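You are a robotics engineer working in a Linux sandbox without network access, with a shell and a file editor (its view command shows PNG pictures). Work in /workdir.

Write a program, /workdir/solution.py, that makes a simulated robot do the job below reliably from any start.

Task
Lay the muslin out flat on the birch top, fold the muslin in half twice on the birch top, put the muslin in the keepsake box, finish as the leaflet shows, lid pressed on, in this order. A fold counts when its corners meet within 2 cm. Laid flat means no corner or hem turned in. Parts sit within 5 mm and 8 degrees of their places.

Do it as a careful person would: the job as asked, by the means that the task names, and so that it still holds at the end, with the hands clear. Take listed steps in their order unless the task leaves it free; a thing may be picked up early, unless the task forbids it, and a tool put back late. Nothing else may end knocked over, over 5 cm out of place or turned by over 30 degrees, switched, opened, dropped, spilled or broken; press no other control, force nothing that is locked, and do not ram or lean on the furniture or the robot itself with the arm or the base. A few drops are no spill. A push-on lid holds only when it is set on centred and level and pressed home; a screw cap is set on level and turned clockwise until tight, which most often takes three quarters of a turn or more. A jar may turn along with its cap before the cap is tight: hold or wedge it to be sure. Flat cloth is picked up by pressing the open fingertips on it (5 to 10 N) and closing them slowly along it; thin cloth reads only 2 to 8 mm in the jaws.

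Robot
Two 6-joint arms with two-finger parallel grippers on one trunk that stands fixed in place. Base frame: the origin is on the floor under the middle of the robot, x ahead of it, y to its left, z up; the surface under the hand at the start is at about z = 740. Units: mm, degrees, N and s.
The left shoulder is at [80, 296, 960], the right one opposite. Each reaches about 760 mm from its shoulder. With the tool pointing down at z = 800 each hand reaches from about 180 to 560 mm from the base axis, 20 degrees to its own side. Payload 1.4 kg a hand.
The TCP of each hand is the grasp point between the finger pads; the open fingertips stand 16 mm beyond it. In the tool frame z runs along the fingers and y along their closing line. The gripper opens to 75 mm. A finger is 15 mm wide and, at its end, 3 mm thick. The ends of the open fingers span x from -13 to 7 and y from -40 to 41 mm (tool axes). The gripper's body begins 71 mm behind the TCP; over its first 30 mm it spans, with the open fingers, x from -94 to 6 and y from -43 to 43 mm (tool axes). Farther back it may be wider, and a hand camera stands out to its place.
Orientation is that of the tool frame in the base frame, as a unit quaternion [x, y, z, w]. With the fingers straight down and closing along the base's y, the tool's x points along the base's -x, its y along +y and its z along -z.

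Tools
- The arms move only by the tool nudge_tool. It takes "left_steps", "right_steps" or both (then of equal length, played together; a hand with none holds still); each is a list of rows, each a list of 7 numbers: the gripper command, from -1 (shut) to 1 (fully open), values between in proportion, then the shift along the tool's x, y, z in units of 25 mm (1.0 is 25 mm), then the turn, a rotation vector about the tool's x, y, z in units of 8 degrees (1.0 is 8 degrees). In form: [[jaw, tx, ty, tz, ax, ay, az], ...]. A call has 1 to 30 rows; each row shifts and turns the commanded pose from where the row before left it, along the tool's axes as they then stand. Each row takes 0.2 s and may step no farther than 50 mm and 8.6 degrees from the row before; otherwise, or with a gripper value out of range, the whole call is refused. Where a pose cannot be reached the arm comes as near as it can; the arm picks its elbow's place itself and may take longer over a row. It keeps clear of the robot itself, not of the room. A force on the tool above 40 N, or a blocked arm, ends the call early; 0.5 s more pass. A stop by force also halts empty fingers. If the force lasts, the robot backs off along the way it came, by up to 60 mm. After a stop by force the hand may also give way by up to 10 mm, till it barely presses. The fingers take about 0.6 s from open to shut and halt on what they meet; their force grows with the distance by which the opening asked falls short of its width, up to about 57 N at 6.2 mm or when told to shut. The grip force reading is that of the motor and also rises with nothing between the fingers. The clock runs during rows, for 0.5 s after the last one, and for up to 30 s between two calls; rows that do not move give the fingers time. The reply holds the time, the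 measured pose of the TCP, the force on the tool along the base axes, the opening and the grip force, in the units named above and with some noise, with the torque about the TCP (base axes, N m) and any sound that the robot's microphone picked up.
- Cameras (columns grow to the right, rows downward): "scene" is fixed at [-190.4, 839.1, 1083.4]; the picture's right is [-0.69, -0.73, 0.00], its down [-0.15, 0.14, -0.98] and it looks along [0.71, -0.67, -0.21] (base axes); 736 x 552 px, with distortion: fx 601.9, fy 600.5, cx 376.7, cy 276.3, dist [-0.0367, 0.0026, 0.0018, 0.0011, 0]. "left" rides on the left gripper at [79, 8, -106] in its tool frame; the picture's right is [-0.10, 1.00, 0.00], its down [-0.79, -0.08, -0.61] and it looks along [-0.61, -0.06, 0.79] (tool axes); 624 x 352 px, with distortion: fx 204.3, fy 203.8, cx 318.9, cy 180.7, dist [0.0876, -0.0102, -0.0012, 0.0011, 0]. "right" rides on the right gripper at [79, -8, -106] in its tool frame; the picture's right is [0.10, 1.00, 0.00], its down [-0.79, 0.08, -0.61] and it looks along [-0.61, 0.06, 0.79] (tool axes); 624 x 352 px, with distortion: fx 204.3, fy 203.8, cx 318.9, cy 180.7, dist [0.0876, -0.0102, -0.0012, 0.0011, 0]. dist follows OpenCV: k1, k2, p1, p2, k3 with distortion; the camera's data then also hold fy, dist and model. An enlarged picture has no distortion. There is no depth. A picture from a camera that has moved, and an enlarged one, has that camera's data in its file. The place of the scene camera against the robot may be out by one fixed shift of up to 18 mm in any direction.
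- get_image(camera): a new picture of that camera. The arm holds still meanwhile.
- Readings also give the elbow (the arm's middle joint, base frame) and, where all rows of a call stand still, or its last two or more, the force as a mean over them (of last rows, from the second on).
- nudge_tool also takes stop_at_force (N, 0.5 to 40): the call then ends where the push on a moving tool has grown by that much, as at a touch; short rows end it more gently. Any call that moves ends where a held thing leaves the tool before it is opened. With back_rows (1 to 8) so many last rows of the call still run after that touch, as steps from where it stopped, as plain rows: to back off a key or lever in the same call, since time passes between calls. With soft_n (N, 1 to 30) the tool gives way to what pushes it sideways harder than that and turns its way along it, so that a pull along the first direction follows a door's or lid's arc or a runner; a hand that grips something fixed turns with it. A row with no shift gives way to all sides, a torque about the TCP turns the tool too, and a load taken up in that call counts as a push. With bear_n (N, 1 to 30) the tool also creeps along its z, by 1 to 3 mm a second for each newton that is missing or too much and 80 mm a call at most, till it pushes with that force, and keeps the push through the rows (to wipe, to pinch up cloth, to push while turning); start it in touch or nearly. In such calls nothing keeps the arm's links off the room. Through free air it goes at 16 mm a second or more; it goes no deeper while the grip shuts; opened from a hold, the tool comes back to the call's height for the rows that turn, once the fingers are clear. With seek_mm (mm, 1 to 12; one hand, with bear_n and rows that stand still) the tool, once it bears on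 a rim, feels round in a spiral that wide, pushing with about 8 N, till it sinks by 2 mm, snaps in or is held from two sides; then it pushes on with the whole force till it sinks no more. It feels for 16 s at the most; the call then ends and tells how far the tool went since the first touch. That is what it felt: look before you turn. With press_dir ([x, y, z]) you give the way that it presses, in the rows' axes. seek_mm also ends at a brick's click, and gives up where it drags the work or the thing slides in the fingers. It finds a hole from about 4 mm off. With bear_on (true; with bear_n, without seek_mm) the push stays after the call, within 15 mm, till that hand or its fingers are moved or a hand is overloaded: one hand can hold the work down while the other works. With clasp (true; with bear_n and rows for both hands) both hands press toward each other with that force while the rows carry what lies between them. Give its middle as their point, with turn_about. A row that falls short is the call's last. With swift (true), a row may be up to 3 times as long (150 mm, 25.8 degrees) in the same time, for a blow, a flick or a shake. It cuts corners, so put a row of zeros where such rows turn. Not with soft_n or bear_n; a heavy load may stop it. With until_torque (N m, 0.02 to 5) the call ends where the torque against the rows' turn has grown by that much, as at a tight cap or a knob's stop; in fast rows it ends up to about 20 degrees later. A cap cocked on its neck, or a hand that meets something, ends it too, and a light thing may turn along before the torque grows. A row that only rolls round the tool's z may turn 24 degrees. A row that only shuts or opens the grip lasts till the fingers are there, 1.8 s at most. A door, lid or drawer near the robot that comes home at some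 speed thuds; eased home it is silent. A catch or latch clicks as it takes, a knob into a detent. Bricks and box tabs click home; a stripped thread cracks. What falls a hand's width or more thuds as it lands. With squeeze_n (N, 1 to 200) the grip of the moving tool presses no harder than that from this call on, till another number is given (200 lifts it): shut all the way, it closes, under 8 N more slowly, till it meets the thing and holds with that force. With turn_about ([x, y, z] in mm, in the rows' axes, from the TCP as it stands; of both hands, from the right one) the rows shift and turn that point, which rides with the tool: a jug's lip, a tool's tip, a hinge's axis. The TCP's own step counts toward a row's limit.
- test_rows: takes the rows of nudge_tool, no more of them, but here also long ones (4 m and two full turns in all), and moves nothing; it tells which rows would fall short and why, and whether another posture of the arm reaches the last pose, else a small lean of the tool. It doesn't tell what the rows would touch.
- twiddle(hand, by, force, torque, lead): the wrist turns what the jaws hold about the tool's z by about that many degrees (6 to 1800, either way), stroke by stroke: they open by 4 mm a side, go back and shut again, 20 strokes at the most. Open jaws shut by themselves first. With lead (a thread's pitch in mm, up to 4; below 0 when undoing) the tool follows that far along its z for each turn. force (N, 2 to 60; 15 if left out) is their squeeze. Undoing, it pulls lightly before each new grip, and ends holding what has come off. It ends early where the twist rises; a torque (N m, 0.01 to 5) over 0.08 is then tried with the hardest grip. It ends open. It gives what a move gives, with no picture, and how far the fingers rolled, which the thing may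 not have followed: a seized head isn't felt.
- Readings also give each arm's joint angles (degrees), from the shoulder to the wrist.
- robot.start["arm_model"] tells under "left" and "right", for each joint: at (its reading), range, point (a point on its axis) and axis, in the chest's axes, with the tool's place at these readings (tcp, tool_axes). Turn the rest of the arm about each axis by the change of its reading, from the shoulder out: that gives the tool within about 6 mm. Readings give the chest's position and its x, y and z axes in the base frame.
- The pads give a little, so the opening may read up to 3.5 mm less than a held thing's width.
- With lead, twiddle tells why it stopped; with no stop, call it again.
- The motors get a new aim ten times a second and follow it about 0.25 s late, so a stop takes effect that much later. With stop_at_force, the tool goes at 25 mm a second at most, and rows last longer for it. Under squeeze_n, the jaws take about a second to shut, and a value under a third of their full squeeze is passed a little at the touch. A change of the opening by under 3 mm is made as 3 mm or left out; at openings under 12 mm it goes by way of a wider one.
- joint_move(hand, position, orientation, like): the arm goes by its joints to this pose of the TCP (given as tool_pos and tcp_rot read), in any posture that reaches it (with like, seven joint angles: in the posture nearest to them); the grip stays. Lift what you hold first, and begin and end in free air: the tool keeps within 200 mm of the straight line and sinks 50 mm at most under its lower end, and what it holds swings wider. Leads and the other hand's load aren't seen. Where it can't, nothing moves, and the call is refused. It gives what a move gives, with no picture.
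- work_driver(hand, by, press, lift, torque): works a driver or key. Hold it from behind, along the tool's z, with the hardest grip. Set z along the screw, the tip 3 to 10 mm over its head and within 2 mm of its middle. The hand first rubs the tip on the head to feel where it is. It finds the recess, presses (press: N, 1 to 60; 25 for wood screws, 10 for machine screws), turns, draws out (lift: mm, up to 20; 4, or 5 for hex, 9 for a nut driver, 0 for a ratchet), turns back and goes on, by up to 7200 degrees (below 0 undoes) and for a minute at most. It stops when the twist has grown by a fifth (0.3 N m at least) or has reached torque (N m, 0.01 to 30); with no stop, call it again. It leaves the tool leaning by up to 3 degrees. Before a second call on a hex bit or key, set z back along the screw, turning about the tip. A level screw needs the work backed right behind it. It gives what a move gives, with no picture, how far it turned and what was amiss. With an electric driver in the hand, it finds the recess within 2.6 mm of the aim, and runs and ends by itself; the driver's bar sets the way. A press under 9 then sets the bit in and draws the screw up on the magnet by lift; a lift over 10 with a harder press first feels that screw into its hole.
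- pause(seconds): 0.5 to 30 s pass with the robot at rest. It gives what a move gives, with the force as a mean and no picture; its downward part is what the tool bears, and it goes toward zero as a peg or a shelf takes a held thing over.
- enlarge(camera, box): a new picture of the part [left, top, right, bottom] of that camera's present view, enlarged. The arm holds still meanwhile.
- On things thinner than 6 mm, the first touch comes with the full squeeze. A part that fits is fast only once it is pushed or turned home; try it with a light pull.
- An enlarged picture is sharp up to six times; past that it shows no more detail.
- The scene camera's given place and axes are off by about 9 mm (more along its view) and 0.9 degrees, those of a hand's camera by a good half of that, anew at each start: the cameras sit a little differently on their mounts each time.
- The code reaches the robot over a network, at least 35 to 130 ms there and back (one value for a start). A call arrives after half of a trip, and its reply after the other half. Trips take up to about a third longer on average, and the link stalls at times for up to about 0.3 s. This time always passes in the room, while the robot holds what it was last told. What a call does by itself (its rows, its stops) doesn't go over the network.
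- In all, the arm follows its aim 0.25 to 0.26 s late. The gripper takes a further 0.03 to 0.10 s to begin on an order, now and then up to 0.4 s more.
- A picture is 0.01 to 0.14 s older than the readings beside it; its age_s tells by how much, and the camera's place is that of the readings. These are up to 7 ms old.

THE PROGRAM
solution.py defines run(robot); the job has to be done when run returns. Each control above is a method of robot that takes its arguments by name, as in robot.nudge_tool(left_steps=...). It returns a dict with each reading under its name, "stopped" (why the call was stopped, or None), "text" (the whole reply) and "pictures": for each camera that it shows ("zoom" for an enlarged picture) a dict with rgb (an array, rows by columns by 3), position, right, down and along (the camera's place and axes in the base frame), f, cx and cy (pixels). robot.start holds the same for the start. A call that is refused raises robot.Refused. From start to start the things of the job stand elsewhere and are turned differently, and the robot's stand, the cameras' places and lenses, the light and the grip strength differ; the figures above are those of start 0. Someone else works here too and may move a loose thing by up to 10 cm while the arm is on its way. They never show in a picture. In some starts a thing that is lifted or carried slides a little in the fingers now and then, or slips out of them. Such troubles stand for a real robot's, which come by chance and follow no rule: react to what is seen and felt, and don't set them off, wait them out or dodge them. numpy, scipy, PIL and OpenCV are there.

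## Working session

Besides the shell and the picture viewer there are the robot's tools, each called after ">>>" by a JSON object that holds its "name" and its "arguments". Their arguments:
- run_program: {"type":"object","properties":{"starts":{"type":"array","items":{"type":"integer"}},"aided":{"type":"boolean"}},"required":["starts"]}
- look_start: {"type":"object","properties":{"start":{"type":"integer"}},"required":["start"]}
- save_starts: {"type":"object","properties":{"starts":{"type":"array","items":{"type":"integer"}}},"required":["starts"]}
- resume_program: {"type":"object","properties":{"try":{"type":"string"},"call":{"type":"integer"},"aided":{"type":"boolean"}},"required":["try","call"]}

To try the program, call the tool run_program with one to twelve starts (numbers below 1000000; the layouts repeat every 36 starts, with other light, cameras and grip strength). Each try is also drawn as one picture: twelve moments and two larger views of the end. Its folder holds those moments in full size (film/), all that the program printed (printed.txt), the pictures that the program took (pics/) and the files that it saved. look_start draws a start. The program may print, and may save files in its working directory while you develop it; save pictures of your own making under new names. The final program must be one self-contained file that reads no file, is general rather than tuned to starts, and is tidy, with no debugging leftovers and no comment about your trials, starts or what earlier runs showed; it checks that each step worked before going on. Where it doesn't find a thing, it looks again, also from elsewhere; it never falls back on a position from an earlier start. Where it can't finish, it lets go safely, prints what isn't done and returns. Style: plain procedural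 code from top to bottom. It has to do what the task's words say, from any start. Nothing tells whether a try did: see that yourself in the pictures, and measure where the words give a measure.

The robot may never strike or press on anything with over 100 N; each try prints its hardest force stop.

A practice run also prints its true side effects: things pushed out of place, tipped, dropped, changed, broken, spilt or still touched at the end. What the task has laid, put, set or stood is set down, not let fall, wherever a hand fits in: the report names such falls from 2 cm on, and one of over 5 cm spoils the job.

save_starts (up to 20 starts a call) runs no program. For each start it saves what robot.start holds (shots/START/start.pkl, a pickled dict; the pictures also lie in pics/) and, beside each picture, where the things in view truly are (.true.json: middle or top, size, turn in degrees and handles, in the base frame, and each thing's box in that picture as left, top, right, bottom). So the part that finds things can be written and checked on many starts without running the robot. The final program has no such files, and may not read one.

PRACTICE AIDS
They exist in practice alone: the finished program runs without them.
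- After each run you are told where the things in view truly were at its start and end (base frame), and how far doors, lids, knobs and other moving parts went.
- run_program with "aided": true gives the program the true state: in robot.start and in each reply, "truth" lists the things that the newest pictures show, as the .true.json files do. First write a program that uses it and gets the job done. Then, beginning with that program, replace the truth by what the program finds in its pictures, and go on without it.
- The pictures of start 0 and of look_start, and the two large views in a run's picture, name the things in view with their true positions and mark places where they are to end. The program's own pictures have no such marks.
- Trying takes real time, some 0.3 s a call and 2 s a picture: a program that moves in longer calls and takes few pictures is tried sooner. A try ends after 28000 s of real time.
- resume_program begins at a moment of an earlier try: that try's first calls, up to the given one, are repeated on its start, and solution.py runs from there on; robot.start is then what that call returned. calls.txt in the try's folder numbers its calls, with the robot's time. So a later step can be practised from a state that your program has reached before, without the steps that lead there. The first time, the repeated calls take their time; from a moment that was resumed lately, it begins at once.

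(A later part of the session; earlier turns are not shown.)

View /workdir/dev/a.png

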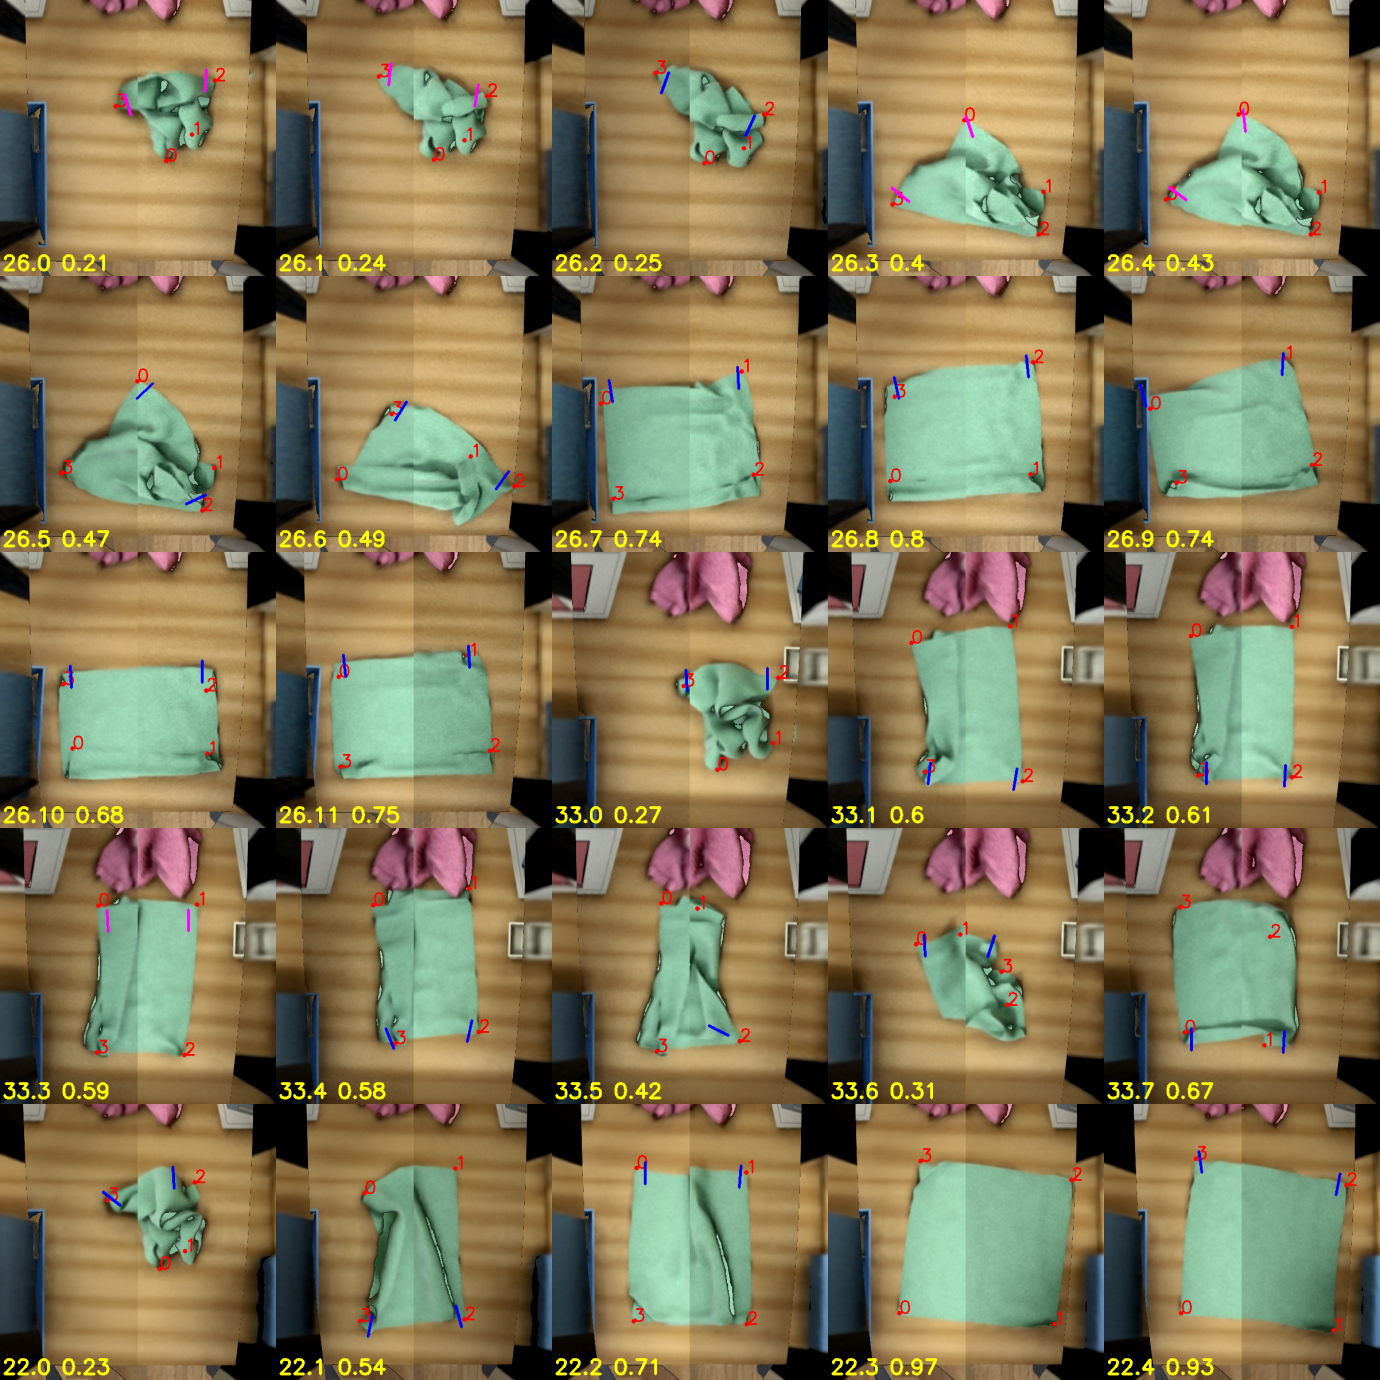

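```bash
cd /workdir; wc -l src/*.py; cat src/p1_arm.py
```

```text
  283 src/p1_arm.py
  285 src/p2_see.py
  483 src/p3_cloth.py
  383 src/p4_parts.py
   40 src/p5_job.py
 1474 total
"""Lay out and fold the muslin, pack the keepsake box as the leaflet shows, and press its lid on.

Lengths are in mm and angles in degrees, in the base frame. A pose is (position, rotation matrix).
"""
import cv2
import numpy as np
from scipy.ndimage import map_coordinates
from scipy.spatial.transform import Rotation

HANDS = ('left', 'right')
SIDE = {'left': 1, 'right': -1}
X, Y, Z = np.eye(3)
TABLE = 740.
FINGERTIP = 16.
JOINT_RANGE = np.array([[-140, 140], [-88, 118], [16, 175], [-88, 88], [-88, 88], [-118, 118.]])
HAND_HULL = np.array([[79, 0, -106], [-94, -43, -71], [-94, 43, -71], [6, -43, -71], [6, 43, -71.]])
TRUNK_FRONT, TRUNK_TOP = 190., 895.

STATE = {}                                          # the robot and its newest readings
AIM = {}                                            # each hand's commanded pose, as the motors read
JAW = {}                                            # each hand's commanded opening
ERROR = {hand: np.zeros(15) for hand in HANDS}      # joint offsets, camera shift and turn, shoulder shift
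THINGS = {}                                         # the pose in which each thing was last seen


# ---------------------------------------------------------------- geometry

def turn(vector):
    return cv2.Rodrigues(np.radians(np.asarray(vector, float)))[0]


def turn_vector(rotation):
    return Rotation.from_matrix(rotation).as_rotvec(degrees=True)


def unit(vector):
    return vector / np.linalg.norm(vector)


def distance(a, b):
    return np.linalg.norm(np.asarray(a)[..., :2] - np.asarray(b)[..., :2], axis=-1)


def bearing(vector):
    return np.degrees(np.arctan2(vector[1], vector[0]))


def heading(yaw):
    return turn(yaw * Z)[:, 0]


def wrap(angle, period=360):
    return (angle + period / 2) % period - period / 2


def at_height(point, z):
    return np.array([point[0], point[1], z], float)


def placed(points, pose):
    return np.asarray(points) @ pose[1].T + pose[0]


def downward(yaw=0., pitch=0., roll=0.):
    """A tool that points down, faces along yaw, and has its fingertips swung forward by pitch."""
    return turn(yaw * Z) @ turn(-pitch * Y) @ turn(roll * X) @ np.diag([-1., 1., -1.])


# ---------------------------------------------------------------- kinematics

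def shoulder(hand):
    return np.array([60., 300. * SIDE[hand], 960.])


def azimuth(hand, point):
    return bearing(np.asarray(point)[:2] - shoulder(hand)[:2])


def tool_pose(hand, q):
    rotation = turn(q[0] * Z)
    position = shoulder(hand) + rotation @ [20, 0, 0]
    for angle, link in zip(q[1:4], ([0, 0, 264.2], [-59.8, 0, 245], [0, 0, 73.8])):
        rotation = rotation @ turn(angle * Y)
        position = position + rotation @ link
    rotation = rotation @ turn(q[4] * X) @ turn(q[5] * Z)
    return position + rotation @ [44.1, 0, 166.6], rotation


def joints(hand, pose):
    """The joint angles for a pose; beyond the arm's length, those of the stretched arm."""
    position, rotation = pose
    wrist = position - rotation @ [44.1, 0, 166.6] - shoulder(hand)
    swing = bearing(wrist)
    local = turn(-swing * Z) @ rotation
    side = np.degrees(np.arcsin(-local[1, 2]))
    pitch = np.degrees(np.arctan2(local[0, 2], local[2, 2])) % 360
    roll = bearing((turn(-side * X) @ turn(-pitch * Y) @ local)[:, 0])
    out = np.hypot(*wrist[:2]) - 20 - 73.8 * np.sin(np.radians(pitch))
    up = wrist[2] - 73.8 * np.cos(np.radians(pitch))
    bend = np.arccos(np.clip((out ** 2 + up ** 2 - 264.2 ** 2 - 252.2 ** 2) / (2 * 264.2 * 252.2), -1, 1))
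    upper = np.degrees(np.arctan2(out, up) - np.arctan2(252.2 * np.sin(bend), 264.2 + 252.2 * np.cos(bend)))
    elbow = np.degrees(bend) + 13.72
    return np.array([swing, upper, elbow, pitch - upper - elbow, side, roll])


def slack(q, error):
    """How far the joints truly stand from their readings: fixed offsets and the elbow's sag."""
    return error[:6] + [0, 0, .55 * np.sin(np.radians(q[1] + q[2] - 14)), 0, 0, 0]


def true_pose(hand, q, error=None):
    error = ERROR[hand] if error is None else error
    position, rotation = tool_pose(hand, q + slack(q, error))
    return position + error[12:], rotation


def read_joints(hand, pose):
    q = joints(hand, (pose[0] - ERROR[hand][12:], pose[1]))
    return q - slack(q, ERROR[hand])


def reachable(hand, pose, margin=3.):
    q, hull = read_joints(hand, pose), placed(HAND_HULL, pose)
    return bool(np.all(q > JOINT_RANGE[:, 0] + margin) and np.all(q < JOINT_RANGE[:, 1] - margin) and q[2] > 35
                and np.all((hull[:, 0] > TRUNK_FRONT + margin) | (hull[:, 2] > TRUNK_TOP)))


def leaning(hand, position, rotation):
    """That pose, leant as little as the arm needs to reach it, and drawn toward its resting pose if that is not enough."""
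    for part in np.arange(0, 1, .05):
        point, axes = between((np.asarray(position, float), rotation), rest_pose(hand), part)
        for lean in sorted(range(-24, 70, 2), key=abs):
            pose = point, turn(lean * heading(azimuth(hand, point) - 90)) @ axes
            if reachable(hand, pose):
                return pose
    return rest_pose(hand)


def pitched(hand, ends, yaw, least=0):
    """The pose with the fingers' ends at that point, closing level, and pitched as little as the arm needs."""
    for pitch in range(least, 50, 2):
        rotation = downward(yaw, pitch)
        pose = ends - rotation @ [0, 0, FINGERTIP], rotation
        if reachable(hand, pose, 5) and reachable(hand, (pose[0] + 25 * Z, rotation), 2):
            return pose
    return None


def raised(hand, pose, height):
    return leaning(hand, pose[0] + height * Z, pose[1])


# ---------------------------------------------------------------- motion

def reading(hand):
    reply = STATE['reply']
    return np.array(reply[hand + '_tool_pos'], float), Rotation.from_quat(reply[hand + '_tcp_rot']).as_matrix()


def where(hand):
    return true_pose(hand, joints(hand, reading(hand)))


def aimed(hand):
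    return true_pose(hand, joints(hand, AIM[hand]))


def opening(hand):
    return STATE['reply'][hand + '_gripper_width']


def step_count(a, b, step, spin=None):
    angle = np.linalg.norm(turn_vector(a[1].T @ b[1]))
    return max(1, int(np.ceil(max(np.linalg.norm(b[0] - a[0]) / step, angle / (spin or min(7.5, step / 4 + 2))))))


def between(a, b, part):
    return a[0] + (b[0] - a[0]) * part, a[1] @ turn(turn_vector(a[1].T @ b[1]) * part)


def route(hand, a, b, step=40., count=None):
    """Poses along the straight line from a to b; by way of the joints where that is out of reach."""
    count = count or step_count(a, b, step)
    path = [between(a, b, (i + 1) / count) for i in range(count)]
    if all(reachable(hand, pose, .5) for pose in path[:-1]):
        return path
    first, last = read_joints(hand, a), read_joints(hand, b)
    while True:
        path = [true_pose(hand, first + (last - first) * (i + 1) / count) for i in range(count)]
        if all(step_count(u, v, step) == 1 for u, v in zip([a] + path, path)):
            return path
        count += 1


def rows_for(paths, jaw):
    """The rows that take the hands along their paths; long steps are split, and AIM and JAW follow."""
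    rows = {hand: [] for hand in paths}
    JAW.update({} if jaw is None else dict.fromkeys(paths, float(jaw)))
    for i in range(max(len(path) for path in paths.values())):
        legs = {hand: (AIM[hand], tool_pose(hand, read_joints(hand, path[min(i, len(path) - 1)])))
                for hand, path in paths.items()}
        count = max(step_count(*leg, 48, 8.3) for leg in legs.values())
        for hand, leg in legs.items():
            for part in np.arange(1, count + 1) / count:
                (position, rotation), AIM[hand] = AIM[hand], between(*leg, part)
                step = np.r_[rotation.T @ (AIM[hand][0] - position) / 25, turn_vector(rotation.T @ AIM[hand][1]) / 8]
                rows[hand].append([JAW[hand] / 37.5 - 1] + np.round(step, 6).tolist())
    return rows


def send(rows, **options):
    """Has the hands run their rows, and listens for the lid. False if they were stopped on the way."""
    reply = STATE['reply'] = STATE['robot'].nudge_tool(**{hand + '_steps': rows[hand] for hand in rows}, **options)
    STATE['snapped'] = 'pop' not in reply['text'] and ('snap' in reply['text'] or STATE.get('snapped'))
    if not reply['stopped'] and 'as far as' not in reply['text']:
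        return True
    for hand in rows:
        AIM[hand] = reading(hand)
        if not reply['stopped']:
            renew_aim(hand)
    return False


def play(paths, jaw=None, rest=0, **options):
    """Runs the hands along paths of true poses. False if they were stopped on the way."""
    rows = rows_for({hand: path + path[-1:] * rest for hand, path in paths.items()}, jaw)
    return all(send({hand: rows[hand][first:first + 30] for hand in rows}, **options)
               for first in range(0, max(map(len, rows.values())), 30))


def renew_aim(hand):
    """Gives the robot the hand's aim outright, after rows that it could not follow to their end."""
    try:
        STATE['reply'] = STATE['robot'].joint_move(hand=hand, position=AIM[hand][0].tolist(),
                                                   orientation=Rotation.from_matrix(AIM[hand][1]).as_quat().tolist())
    except STATE['robot'].Refused:
        pass


def move(hand, *poses, step=40., jaw=None, rest=0, **options):
    path = [aimed(hand)]
    for pose in poses:
        path += route(hand, path[-1], pose, step)
    return play({hand: path[1:]}, jaw, rest, **options)


def shift(hand, offset, **options):
    position, rotation = aimed(hand)
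    return move(hand, leaning(hand, position + offset, rotation), **options)


def move_both(poses, step=40., jaw=None, rest=0, count=None, **options):
    count = count or max(step_count(aimed(hand), pose, step) for hand, pose in poses.items())
    paths = {hand: route(hand, aimed(hand), pose, step, count) for hand, pose in poses.items()}
    return play(paths, jaw, rest, **options)


def corrected(hand, pose, gain=.85):
    """The hand's aim, moved on by what the hand still lacks of that pose."""
    (position, rotation), aim = where(hand), aimed(hand)
    return aim[0] + gain * (pose[0] - position), turn(gain * turn_vector(pose[1] @ rotation.T)) @ aim[1]


def home_in(poses, tolerance=2.5, rounds=3):
    for _ in range(rounds):
        off = {hand: pose for hand, pose in poses.items() if np.linalg.norm(pose[0] - where(hand)[0]) > tolerance}
        if not off:
            return
        move_both({hand: corrected(hand, pose) for hand, pose in off.items()}, step=15)


def grip(hands, width):
    """Sets the fingers to that opening, with the arms at rest."""
    JAW.update(dict.fromkeys(hands, float(width)))
    send({hand: [[width / 37.5 - 1, 0, 0, 0, 0, 0, 0]] for hand in hands})


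def rest_pose(hand):
    return np.array([280., 300. * SIDE[hand], 980.]), downward()


def park(hand, **options):
    move(hand, leaning(hand, *rest_pose(hand)), **options)
```

```bash
cd /workdir; cat src/p3_cloth.py
```

```text
# ---------------------------------------------------------------- room for the hands

MUSLIN = 271.
HAND_BODY = np.array([[-44, 0, z] + 50 * heading(a) for a in range(0, 360, 30) for z in (-71, -120, -166)]
                     + [[x, y, z] for x in (55, 100) for y in (-28, 28) for z in (-95, -125)])
FINGER_PROFILE = [(6, -70), (6, 16), (-5, 16), (-39, -24), (-55, -35), (-94, -46)]
FINGER = np.vstack([np.linspace([a[0], 0, a[1]], [b[0], 0, b[1]], 9) for a, b in zip(FINGER_PROFILE, FINGER_PROFILE[1:])])
BLOCKS = [('box', (101 * x, 101 * y, 35), (4 + 100 * abs(y), 4 + 100 * abs(x), 35)) for x, y in ((1, 0), (-1, 0), (0, 1), (0, -1))]
BLOCKS += [(name, (0, 0, SIZE[name][2] / 2), np.divide(SIZE[name], 2)) for name in ('lid', 'tray', 'tin', 'brick')]


def clear(pose, width=56, margin=10, taken=None):
    """Whether a hand in that pose stays off the wall, the leaflets and all things but the one to be taken."""
    points = placed(np.vstack([HAND_BODY, FINGER + (width / 2 + 2) * Y, FINGER - (width / 2 + 2) * Y]), pose)
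    ahead, left, up = (points - STATE['home'][0]).T
    if np.any((left < margin - 812 + 34 * (up > 170)) | (ahead > 265 + up / 2)):
        return False
    return not any(np.all(abs((points - THINGS[name][0]) @ THINGS[name][1] - middle) < np.add(half, margin), 1).any()
                   for name, middle, half in BLOCKS if name != taken and name in THINGS)


def apart(poses):
    left, right = (placed(np.vstack([HAND_BODY, [[0, -30, FINGERTIP], [0, 30, FINGERTIP]]]), poses[hand]) for hand in HANDS)
    return np.linalg.norm(left[:, None] - right, axis=-1).min() > 45


def lane(forward=0., left=0., z=TABLE):
    """A point of the free lane between box and lid, measured from the middle of its near end."""
    return at_height(STATE['lane'] + [forward, left, 0], z)


# ---------------------------------------------------------------- seeing the muslin

def muslin_outline(views, middle):
    """Points 2 mm apart round the part of the table that some view shows green and none shows bare."""
    grid = ground(middle, (640, 840), TABLE + 2, 1.5)
    pixels = [project(view, grid) for view in views]
    green, wood = (np.any([sample(colour(view, name), at) > 0 for view, at in zip(views, pixels)], 0)
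                   for name in ('green', 'wood'))
    mask = cv2.morphologyEx(np.uint8(green & ~wood), cv2.MORPH_OPEN, np.ones((3, 3), np.uint8))
    contours = cv2.findContours(mask, cv2.RETR_EXTERNAL, cv2.CHAIN_APPROX_NONE)[0]
    if not contours or max(map(cv2.contourArea, contours)) < 1500:
        return None
    cells = max(contours, key=cv2.contourArea)[:, 0]
    points = grid[cells[:, 1], cells[:, 0], :2]
    points = (points + np.roll(points, 1, 0) + np.roll(points, -1, 0)) / 3
    run = np.r_[0, np.cumsum(distance(points[1:], points[:-1]))]
    along = np.arange(0, run[-1], 2)
    return np.stack([np.interp(along, run, points[:, 0]), np.interp(along, run, points[:, 1]), 0 * along + TABLE], 1)


def see_muslin():
    for height, aside in ((1020, 150), (1100, 260)):
        move_both({hand: leaning(hand, lane(120, aside * SIDE[hand], height), downward(-80 * SIDE[hand], 12))
                   for hand in HANDS}, jaw=75, rest=2)
        views = [picture(hand) for hand in HANDS]
        edge = muslin_outline(views, lane(120))
        if edge is not None:
            grid = ground(lane(300), (200, 500), TABLE + 5, 5.)
            pink = np.any([sample(colour(view, 'pink'), project(view, grid)) > 0 for view in views], 0)
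            STATE['shirt'] = grid[cv2.erode(np.uint8(pink), np.ones((2, 2), np.uint8)) > 0]
            return views, edge
    raise RuntimeError('the muslin is not to be seen')


def spread(edge):
    """The share of the muslin's area that its outline covers."""
    return cv2.contourArea(np.float32(edge[:, :2])) / MUSLIN ** 2


def tips(views, edge):
    """The outline's tips: place, way inward, and doubt that it is a free corner, which is sharp and unshaded."""
    def angles(steps):
        a, b = ((np.roll(edge, s, 0) - edge)[:, :2] @ [1, 1j] for s in (steps, -steps))
        return np.degrees(np.angle(a / b)) % 360, np.angle(a / abs(a) + b / abs(b), deg=True)

    (wide, inward), (fine, _) = angles(15), angles(5)
    if np.mean(wide) > 180:
        wide, fine = 360 - wide, 360 - fine
    sharpest = np.min([np.roll(wide + fine, s) for s in range(-12, 13)], 0)
    grid = ground(edge.mean(0), (460, 460), TABLE + 2, 2.)
    mask = cv2.fillPoly(np.zeros(grid.shape[:2], np.uint8), [np.int32((edge - grid[0, 0])[:, 1::-1] / 2 + .5)], 1)
    inside = grid[cv2.erode(mask, np.ones((5, 5), np.uint8)) > 0]
    levels = [sample(view['rgb'][..., 1], project(view, inside)) for view in views]
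    light = np.min([level / (np.percentile(level, 70) + .01) for level in levels], 0)
    found = []
    for i in np.nonzero((wide + fine == sharpest) & (wide < 140))[0]:
        shade = 1 - np.percentile(np.r_[light[distance(inside, edge[i]) < 40], 1], 5)
        doubt = max(wide[i] - 95, 0) / 20 + max(fine[i] - 120, 0) / 30 + 3 * np.clip(shade - .1, 0, .5)
        found.append((edge[i], heading(inward[i]), doubt))
    return found


def rectangle(edge):
    """The pose, length and width of the rectangle that encloses the outline."""
    middle, size, yaw = cv2.minAreaRect(np.float32(edge[:, :2]))
    size = np.array(size if abs(wrap(yaw, 180)) < 45 else size[::-1])
    return (at_height(middle, TABLE), turn(wrap(yaw, 90) * Z)), size


def corners(edge):
    """Where the outline's four sides would meet: place, way inward, and how far the outline falls short of it."""
    pose, size = rectangle(edge)
    local, sides, found = ((edge - pose[0]) @ pose[1])[:, :2], {}, {}
    for axis in (0, 1):
        for sign in (-1, 1):
            points = local[(sign * local[:, axis] > size[axis] / 4) & (abs(local[:, 1 - axis]) < size[1 - axis] * .4)]
            line = cv2.fitLine(np.float32(points), cv2.DIST_L1, 0, .01, .01).ravel()
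            sides[axis, sign] = np.cross([*line[2:], 1], [*(line[2:] + line[:2]), 1])
    for end in (-1, 1):
        for hand in HANDS:
            meeting = np.cross(sides[0, end], sides[1, SIDE[hand]])
            point, inward = placed([*meeting[:2] / meeting[2], 0], pose), -unit(pose[1] @ [end, SIDE[hand], 0])
            found[end, hand] = point, inward, np.min((edge - point) @ inward)
    return found


def is_square(edge):
    size = rectangle(edge)[1]
    return spread(edge) > .85 and size.min() > MUSLIN - 20 and size.max() < MUSLIN + 25


# ---------------------------------------------------------------- handling the muslin

LAY = [(70, 296), (45, 294), (22, 290), (8, 284), (0, 278), (0, 274), (0, 272), (0, 272), (0, 272), (25, 265),
       (50, 258), (78, 249), (106, 236), (135, 217), (163, 192), (191, 162), (219, 131), (247, 99), (275, 68)]
LEAN = 30.
FIRST_FOLD = [(0, 165), (0, 165), (0, 151), (12, 143), (30, 137), (50, 131), (70, 124), (90, 115), (110, 103),
              (130, 88), (150, 69), (170, 47), (186, 27)]
FOLD_UP = [(.02, 25, -5), (.06, 42, -3), (.12, 60, 0), (.2, 76, 0), (.3, 90, 3), (.4, 98, 9), (.5, 100, 17)]
FOLD_DOWN = [(.58, 96, 26), (.66, 89, 34), (.74, 80, 43), (.82, 69, 51), (.89, 57, 57), (.95, 44, 57), (1, 24, 57)]


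def pinch_pose(hand, spot, yaw, pitch, roll=0):
    rotation = downward(yaw, pitch, roll)
    pose = spot - rotation @ [np.clip(pitch, -5, 5), 0, FINGERTIP], rotation
    fits = reachable(hand, pose, 5) and reachable(hand, (pose[0] + 25 * Z, rotation), 2) and clear(pose)
    return pose if fits and np.all(distance(STATE['shirt'], spot) > 45) else None


def corner_pinch(hand, tip, yaw, pitch, depth):
    """The pose in which one finger lands inside that tip and the other at its edge, so that the edge rides up."""
    point, inward = tip[:2]
    closing = heading(yaw + 90) * np.sign(heading(yaw + 90) @ inward)
    return pinch_pose(hand, point + 20 * inward + (depth - 14) * closing, yaw, pitch)


def facing_poses(pose_for, axis=90.):
    """Of the poses that pose_for(hand, yaw, pitch) offers, those in which the hands best face each other."""
    options = {}
    for hand in HANDS:
        tries = [(2 * splay ** 2 + pitch ** 2, pose_for(hand, axis - 90 - 88 * SIDE[hand] + splay, pitch))
                 for splay in (-45, -30, -15, 0, 15, 30, 45) for pitch in range(8, 45, 6)]
        options[hand] = [option for option in tries if option[1]]
    pairs = [(a + b, {'left': left, 'right': right}) for a, left in options['left'] for b, right in options['right']]
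    return next((poses for _, poses in sorted(pairs, key=lambda pair: pair[0]) if apart(poses)), None)


def pair_poses(ends, depth):
    return facing_poses(lambda hand, yaw, pitch: corner_pinch(hand, ends[hand], yaw, pitch, depth),
                        bearing(ends['left'][0] - ends['right'][0]))


def single_pose(hand, spot, inward, scoop=0):
    """The most upright pose with the fingers' ends at that spot, closing about along inward; scoop dips the outer one."""
    tries = [(splay, pitch, flip) for splay in (0, -15, 15, -30, 30) for pitch in range(-16, 41, 8) for flip in (-90, 90)]
    for splay, pitch, flip in sorted(tries, key=lambda option: 9 * option[0] ** 2 + option[1] ** 2):
        yaw = bearing(inward) + flip + splay
        pose = abs(wrap(yaw - azimuth(hand, spot))) < 100 and pinch_pose(hand, spot, yaw, pitch, -scoop * flip / 90)
        if pose:
            return pose
    return None


def holding(hand):
    return JAW[hand] == 0 and opening(hand) > .5


def lift(hands, height, **options):
    return move_both({hand: raised(hand, aimed(hand), height) for hand in hands}, **options)


def press_down(hands):
    """Lowers the hands from just above the table until they have stopped on it and press."""
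    lift(hands, -22, step=6)
    for _ in range(3):
        heights = {hand: where(hand)[0][2] for hand in hands}
        lift(hands, -7, step=6)
        hands = [hand for hand in hands if where(hand)[0][2] < heights[hand] - 2.5]
        if not hands:
            return


def pinch(poses, width=38., middle=None):
    """Presses the open fingertips on the cloth and closes them along it. True if every hand holds some.

    A hand that comes up empty tries once more, nearer to middle if that is given.
    """
    move_both({hand: raised(hand, pose, 100) for hand, pose in poses.items()}, jaw=width)
    for again in (0, 1):
        near = {}
        for hand, (position, rotation) in poses.items():
            inward = 0 if middle is None else rotation[:, 1] * np.sign((middle - position) @ rotation[:, 1])
            if not holding(hand):
                near[hand] = position + 9 * again * inward + 14 * Z, rotation
        if again:
            grip(near, width)
        if not move_both(near, step=25):
            break
        home_in(near, 2, 3)
        aims = {hand: aimed(hand) for hand in near}
        press_down(near)
        grip(near, 0)
        move_both(aims, step=12)
        if all(map(holding, poses)):
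            return True
    grip(poses, 60)
    lift(poses, 110, step=30)
    return False


def let_go(hands, away):
    """Opens the fingers a little and draws them off the cloth that way and up."""
    grip(hands, 30)
    paths = {}
    for hand in hands:
        position, rotation = aimed(hand)
        paths[hand] = [leaning(hand, position + run * away + rise * Z, rotation)
                       for run, rise in ((8, 6), (16, 14), (22, 26), (25, 45), (25, 75), (25, 110))]
    play(paths)


def abreast(middle, half, lean=0., axis=90.):
    """Poses of the hands facing each other across middle, with the fingers leant forward as far as they can be."""
    poses, least = {}, int(np.clip((120 - half) * .55, 8, 42))
    for hand in HANDS:
        point, yaw = middle + SIDE[hand] * half * heading(axis), axis - 90 - 85 * SIDE[hand]
        tries = ((point, turn(-angle * heading(axis)) @ downward(yaw, pitch)) for angle in np.arange(lean, -1, -3)
                 for pitch in range(least, least + (23 if point[2] < 800 and not lean else 1), 2))
        poses[hand] = (next((pose for pose in tries if reachable(hand, pose, 5)), None)
                       or leaning(hand, point, downward(yaw, least)))
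    return poses


def glide(poses, **options):
    return play({hand: [pair[hand] for pair in poses] for hand in HANDS}, **options)


def span():
    return distance(where('left')[0], where('right')[0])


def hang(tension):
    """Lifts the muslin and draws the hands apart until it is taut between them. Gives half of their distance."""
    lift(HANDS, 45)
    first = {hand: aimed(hand) for hand in HANDS}
    start, axis = (first['left'][0] + first['right'][0]) / 2, bearing(first['left'][0] - first['right'][0])
    half, end, poses = min(span() / 2, 120), lane(215, 0, TABLE + 292), []
    last = abreast(end, half)
    for part in np.linspace(0, 1, 11)[1:]:
        middle = at_height(start + part * (end - start), start[2] + part ** .6 * (end[2] - start[2]))
        poses.append({hand: leaning(hand, middle + SIDE[hand] * half * heading(axis + part * (90 - axis)),
                                    between(first[hand], last[hand], part)[1]) for hand in HANDS})
    glide(poses, rest=1)
    lag = min(2 * half - span(), 0)
    while half < 136 and 2 * half - span() < tension + lag and all(map(holding, HANDS)):
        half += 5
        move_both(abreast(end, half))
    return span() / 2


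def lay(half):
    """Lets the hanging muslin down while the hands draw it toward the robot, so that its lower hem trails."""
    glide([abreast(lane(335 - run, 0, TABLE + z), half, LEAN * np.clip((run - 100) / 120, 0, 1)) for run, z in LAY])
    poses = abreast(lane(39, 0, TABLE + 44), half - 4, LEAN)
    move_both(poses, step=15)
    home_in(poses, 4, 1)
    let_go(HANDS, -X)


def best_pair(views, edge, dice, avoid, depth):
    """Pinch poses on the two tips that most likely are neighbouring corners, and the side where the cloth lies."""
    found, options = tips(views, edge), []
    for left in found:
        for right in found:
            gap = left[0] - right[0]
            length = np.linalg.norm(gap)
            if not 70 < length < 300 or abs(bearing(gap) - 90) > 85:
                continue
            across = np.cross(edge - left[0], gap)[:, 2] / length
            trail = np.sign(across.mean())
            cost = (left[2] + right[2] + min(across.max(), -across.min()) / 30 + abs(bearing(gap) - 90) / 90
                    + min(abs(length - 262) / 35, 2.5) + dice() + avoid.get(trail, 0))
            options.append((cost, {'left': left, 'right': right}, trail))
    for _, ends, trail in sorted(options, key=lambda option: option[0]):
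        poses = pair_poses(ends, depth)
        if poses:
            return poses, trail
    return None, 0


def drop_in_lane(hand):
    """Carries what one hand holds of the muslin over the lane and lets it down there."""
    rotation = downward(-40 * SIDE[hand])
    lift([hand], 150)
    move(hand, *(leaning(hand, lane(x, y * SIDE[hand], z), rotation)
                 for x, y, z in ((200, 0, 1080), (220, -30, 1020), (160, 20, 900), (60, 70, 790))), step=30)
    let_go([hand], 0 * X)


def nearer_hand(point):
    """The hand on that point's side of the lane; the other one is moved out of its way."""
    hand = HANDS[int(point[1] < lane()[1])]
    park(HANDS[hand == 'left'])
    return hand


def fetch_muslin(views, edge, dice, depth):
    """Takes the muslin by one tip and brings it into the lane."""
    for point, inward, _ in sorted(tips(views, edge), key=lambda tip: tip[2] + distance(tip[0], lane(130)) / 100 + dice()):
        hand = nearer_hand(point)
        pose = single_pose(hand, point + (12 + depth) * inward, inward)
        if pose:
            return pinch({hand: pose}, middle=edge.mean(0)) and drop_in_lane(hand)
    raise RuntimeError('the muslin lies out of reach')


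def shake_out(edge, poses):
    """Hangs the muslin between the hands and lays it down again. True if both hands kept their hold."""
    if not pinch(poses, middle=edge.mean(0)):
        return False
    half = hang(8 if is_square(edge) else 12)
    held = [hand for hand in HANDS if holding(hand)]
    if len(held) == 2:
        lay(half)
    elif held:
        park(HANDS[held[0] == 'left'], jaw=75)
        drop_in_lane(held[0])
    return len(held) == 2


def smooth_corner(edge, key):
    """Pins the muslin with one hand and strokes a corner outward with the other, which opens a flap on top."""
    point, inward, gap = corners(edge)[key]
    hand, pin = key[1], HANDS[key[1] == 'left']
    spots, stroke = {hand: point + (2 * gap + 25) * inward, pin: point + 260 * inward}, -(2 * gap + 33) * inward

    def pose_for(which, yaw, pitch):
        free = which == pin or pinch_pose(hand, spots[hand] + stroke, yaw, pitch)
        return free and pinch_pose(which, spots[which], yaw, pitch)

    poses = facing_poses(pose_for)
    if not poses:
        return
    move_both({which: raised(which, pose, 100) for which, pose in poses.items()}, jaw=0)
    near = {which: (pose[0] + 14 * Z, pose[1]) for which, pose in poses.items()}
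    if move_both(near, step=25):
        home_in(near, 3, 2)
        press_down(HANDS)
        heights = {hand: where(hand)[0][2] - STATE['stroke'], pin: aimed(pin)[0][2] - 8}
        move_both({which: (at_height(aimed(which)[0], z), aimed(which)[1]) for which, z in heights.items()}, step=6)
        shift(hand, stroke, step=7)
    lift(HANDS, 100, step=25)


def in_lane(edge):
    middle, rotation = rectangle(edge)[0]
    return np.all(abs(middle - lane(160)) < [45, 35, 1]) and abs(bearing(rotation[:, 0])) < 16


def flatten(stuck=0):
    """Works on the muslin until it lies flat in the lane, and gives its outline then."""
    dice, before, smoothed, near_cost = np.random.default_rng(stuck), 0, False, 1.5
    for attempt in range(STATE.get("tries", 30)):
        views, edge = see_muslin()
        stuck, before = stuck + 1 if spread(edge) < before + .04 else stuck * (attempt == 0), spread(edge)
        poses = None
        if is_square(edge):
            found = corners(edge)
            turned = [key for key in found if found[key][2] > 8 + attempt * .3]
            if not turned and spread(edge) > .97 - attempt * .0015 and in_lane(edge):
                return edge
            if turned and not smoothed and spread(edge) > .91:
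                for key in turned:
                    smooth_corner(edge, key)
                smoothed = True
                continue
            poses = pair_poses({hand: (point + max(gap - 6, 0) * inward, inward)
                                for hand in HANDS for point, inward, gap in [found[1, hand]]}, 4)
        depth = 4 + 22 * (stuck > 1 and stuck % 2 == 0 and spread(edge) < .7)
        poses = poses or best_pair(views, edge, lambda: dice.random() * min(stuck, 3), {1: near_cost}, depth)[0]
        if not poses or stuck % 5 == 4 and spread(edge) < .7:
            fetch_muslin(views, edge, dice.random, depth)
        elif shake_out(edge, poses):
            near_cost, smoothed = 2.5, False
    raise RuntimeError('the muslin does not lie flat')


def fold_once(edge):
    """Lifts the muslin by its middle line, so that it hangs double, and lays it down. True if the hands kept hold."""
    found = corners(edge)
    spots = {hand: (found[-1, hand][0] + found[1, hand][0]) / 2 for hand in HANDS}
    across = unit(spots['left'] - spots['right'])
    poses = facing_poses(lambda hand, yaw, pitch: pinch_pose(hand, spots[hand] - 14 * SIDE[hand] * across, yaw, pitch),
                         bearing(across))
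    if not poses or not pinch(poses):
        return False
    half, middle = span() / 2 + 3, (spots['left'] + spots['right']) / 2
    move_both(abreast(middle + 60 * Z, half, 0, bearing(across)), step=25)
    glide([abreast(middle + part * (lane(230) - middle) + z * Z, half, 0, 90 + (1 - part) * (bearing(across) - 90))
           for part, z in ((0, 100), (.1, 135), (.4, 160), (.7, 165))]
          + [abreast(lane(230 - run, 0, TABLE + z), half) for run, z in FIRST_FOLD])
    held = all(map(holding, HANDS))
    let_go(HANDS, -X)
    return held


def finger_ends_at(hand, ends, rotation):
    return leaning(hand, ends - rotation @ [0, 0, FINGERTIP], rotation)


def far_left_corner(edge, axes):
    """Where the outline's left end and the far side next to it lie, along those axes."""
    local = edge @ axes
    end = local[local[:, 1] > local[:, 1].max() - 50]
    far = np.percentile(end[:, 0], 90)
    return np.array([far, np.percentile(end[abs(end[:, 0] - far + 60) < 35, 1], 50), 0])


def fold_again(edge):
    """Scoops up the strip's right end, draws it clear of the box, and turns it over onto the left end."""
    found = corners(edge)
    right, left = (found[-1, hand][0] * (1 - STATE['part']) + found[1, hand][0] * STATE['part'] for hand in HANDS[::-1])
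    along = unit(left - right)
    yaw = bearing(along) - 90
    park('right')
    grasp = single_pose('left', right + 18 * along, along, STATE['scoop'])
    if not grasp or not pinch({'left': grasp}, 46):
        return False
    pull = max(left[1] - THINGS['box'][0][1] + 245, 10)
    move('left', finger_ends_at('left', right + (18 - pull) * along + 12 * Z, downward(yaw, 0, 5)), step=15, rest=1)
    start = at_height(placed([0, 0, FINGERTIP], where('left')), TABLE)

    def arc(goal, way):
        return [finger_ends_at('left', start + part * (goal - start) + z * Z, downward(yaw, 0, -lean)) for part, z, lean in way]

    play({'left': arc(start + 245 * along, FOLD_UP)}, rest=2)
    seen = muslin_outline([picture('left')], left)
    axes = turn(yaw * Z)
    end = left + axes @ (far_left_corner(seen, axes) - far_left_corner(edge, axes))
    lip = np.linalg.norm(left - right) - (end - start) @ along
    goal = end - (lip - STATE['extra']) * along + axes @ [6, 0, 0]
    say('   end', end, 'lip', round(lip), 'pull', round(pull), 'start', start); muslin('mid')
    poses = arc(goal, FOLD_DOWN)
    play({'left': poses})
    home_in({'left': poses[-1]})
    held = holding('left')
    let_go(['left'], along)
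    return held


def stow_muslin(edge):
    """Scoops up the folded muslin by its open end, draws it over the rim and lays it in the front of the box."""
    found = corners(edge)
    near, far = found[-1, 'left'][0], found[1, 'left'][0]
    inward = np.cross(unit(far - near), Z)
    park('right')
    width, depth, scoop, part = STATE['stow']
    grasp = single_pose('left', near + part * (far - near) + depth * inward, inward, scoop)
    if not grasp or not pinch({'left': grasp}, width):
        return False
    box = THINGS['box']
    way = [(grasp[0] + [0, y, z], turn(-lean * X) @ grasp[1]) for y, z, lean in ((5, 40, 5), (10, 90, 5), (25, 140, 0))]
    way += [(placed([-25 + 135 * (part - .5), y, z], box), box[1] @ downward(0, 0, -lean))
            for y, z, lean in ((-130, 195, 0), (-70, 180, 5), (-10, 140, 15), (28, 90, 25), (48, 42, 25))]
    move('left', *(leaning('left', *pose) for pose in way[:3]), step=22); picture('left'); muslin('up')
    move('left', *(leaning('left', *pose) for pose in way[3:]), step=22); picture('left'); muslin('in')
    held = holding('left')
    grip(['left'], 30)
    lift(['left'], 110, step=30)
    return held
```

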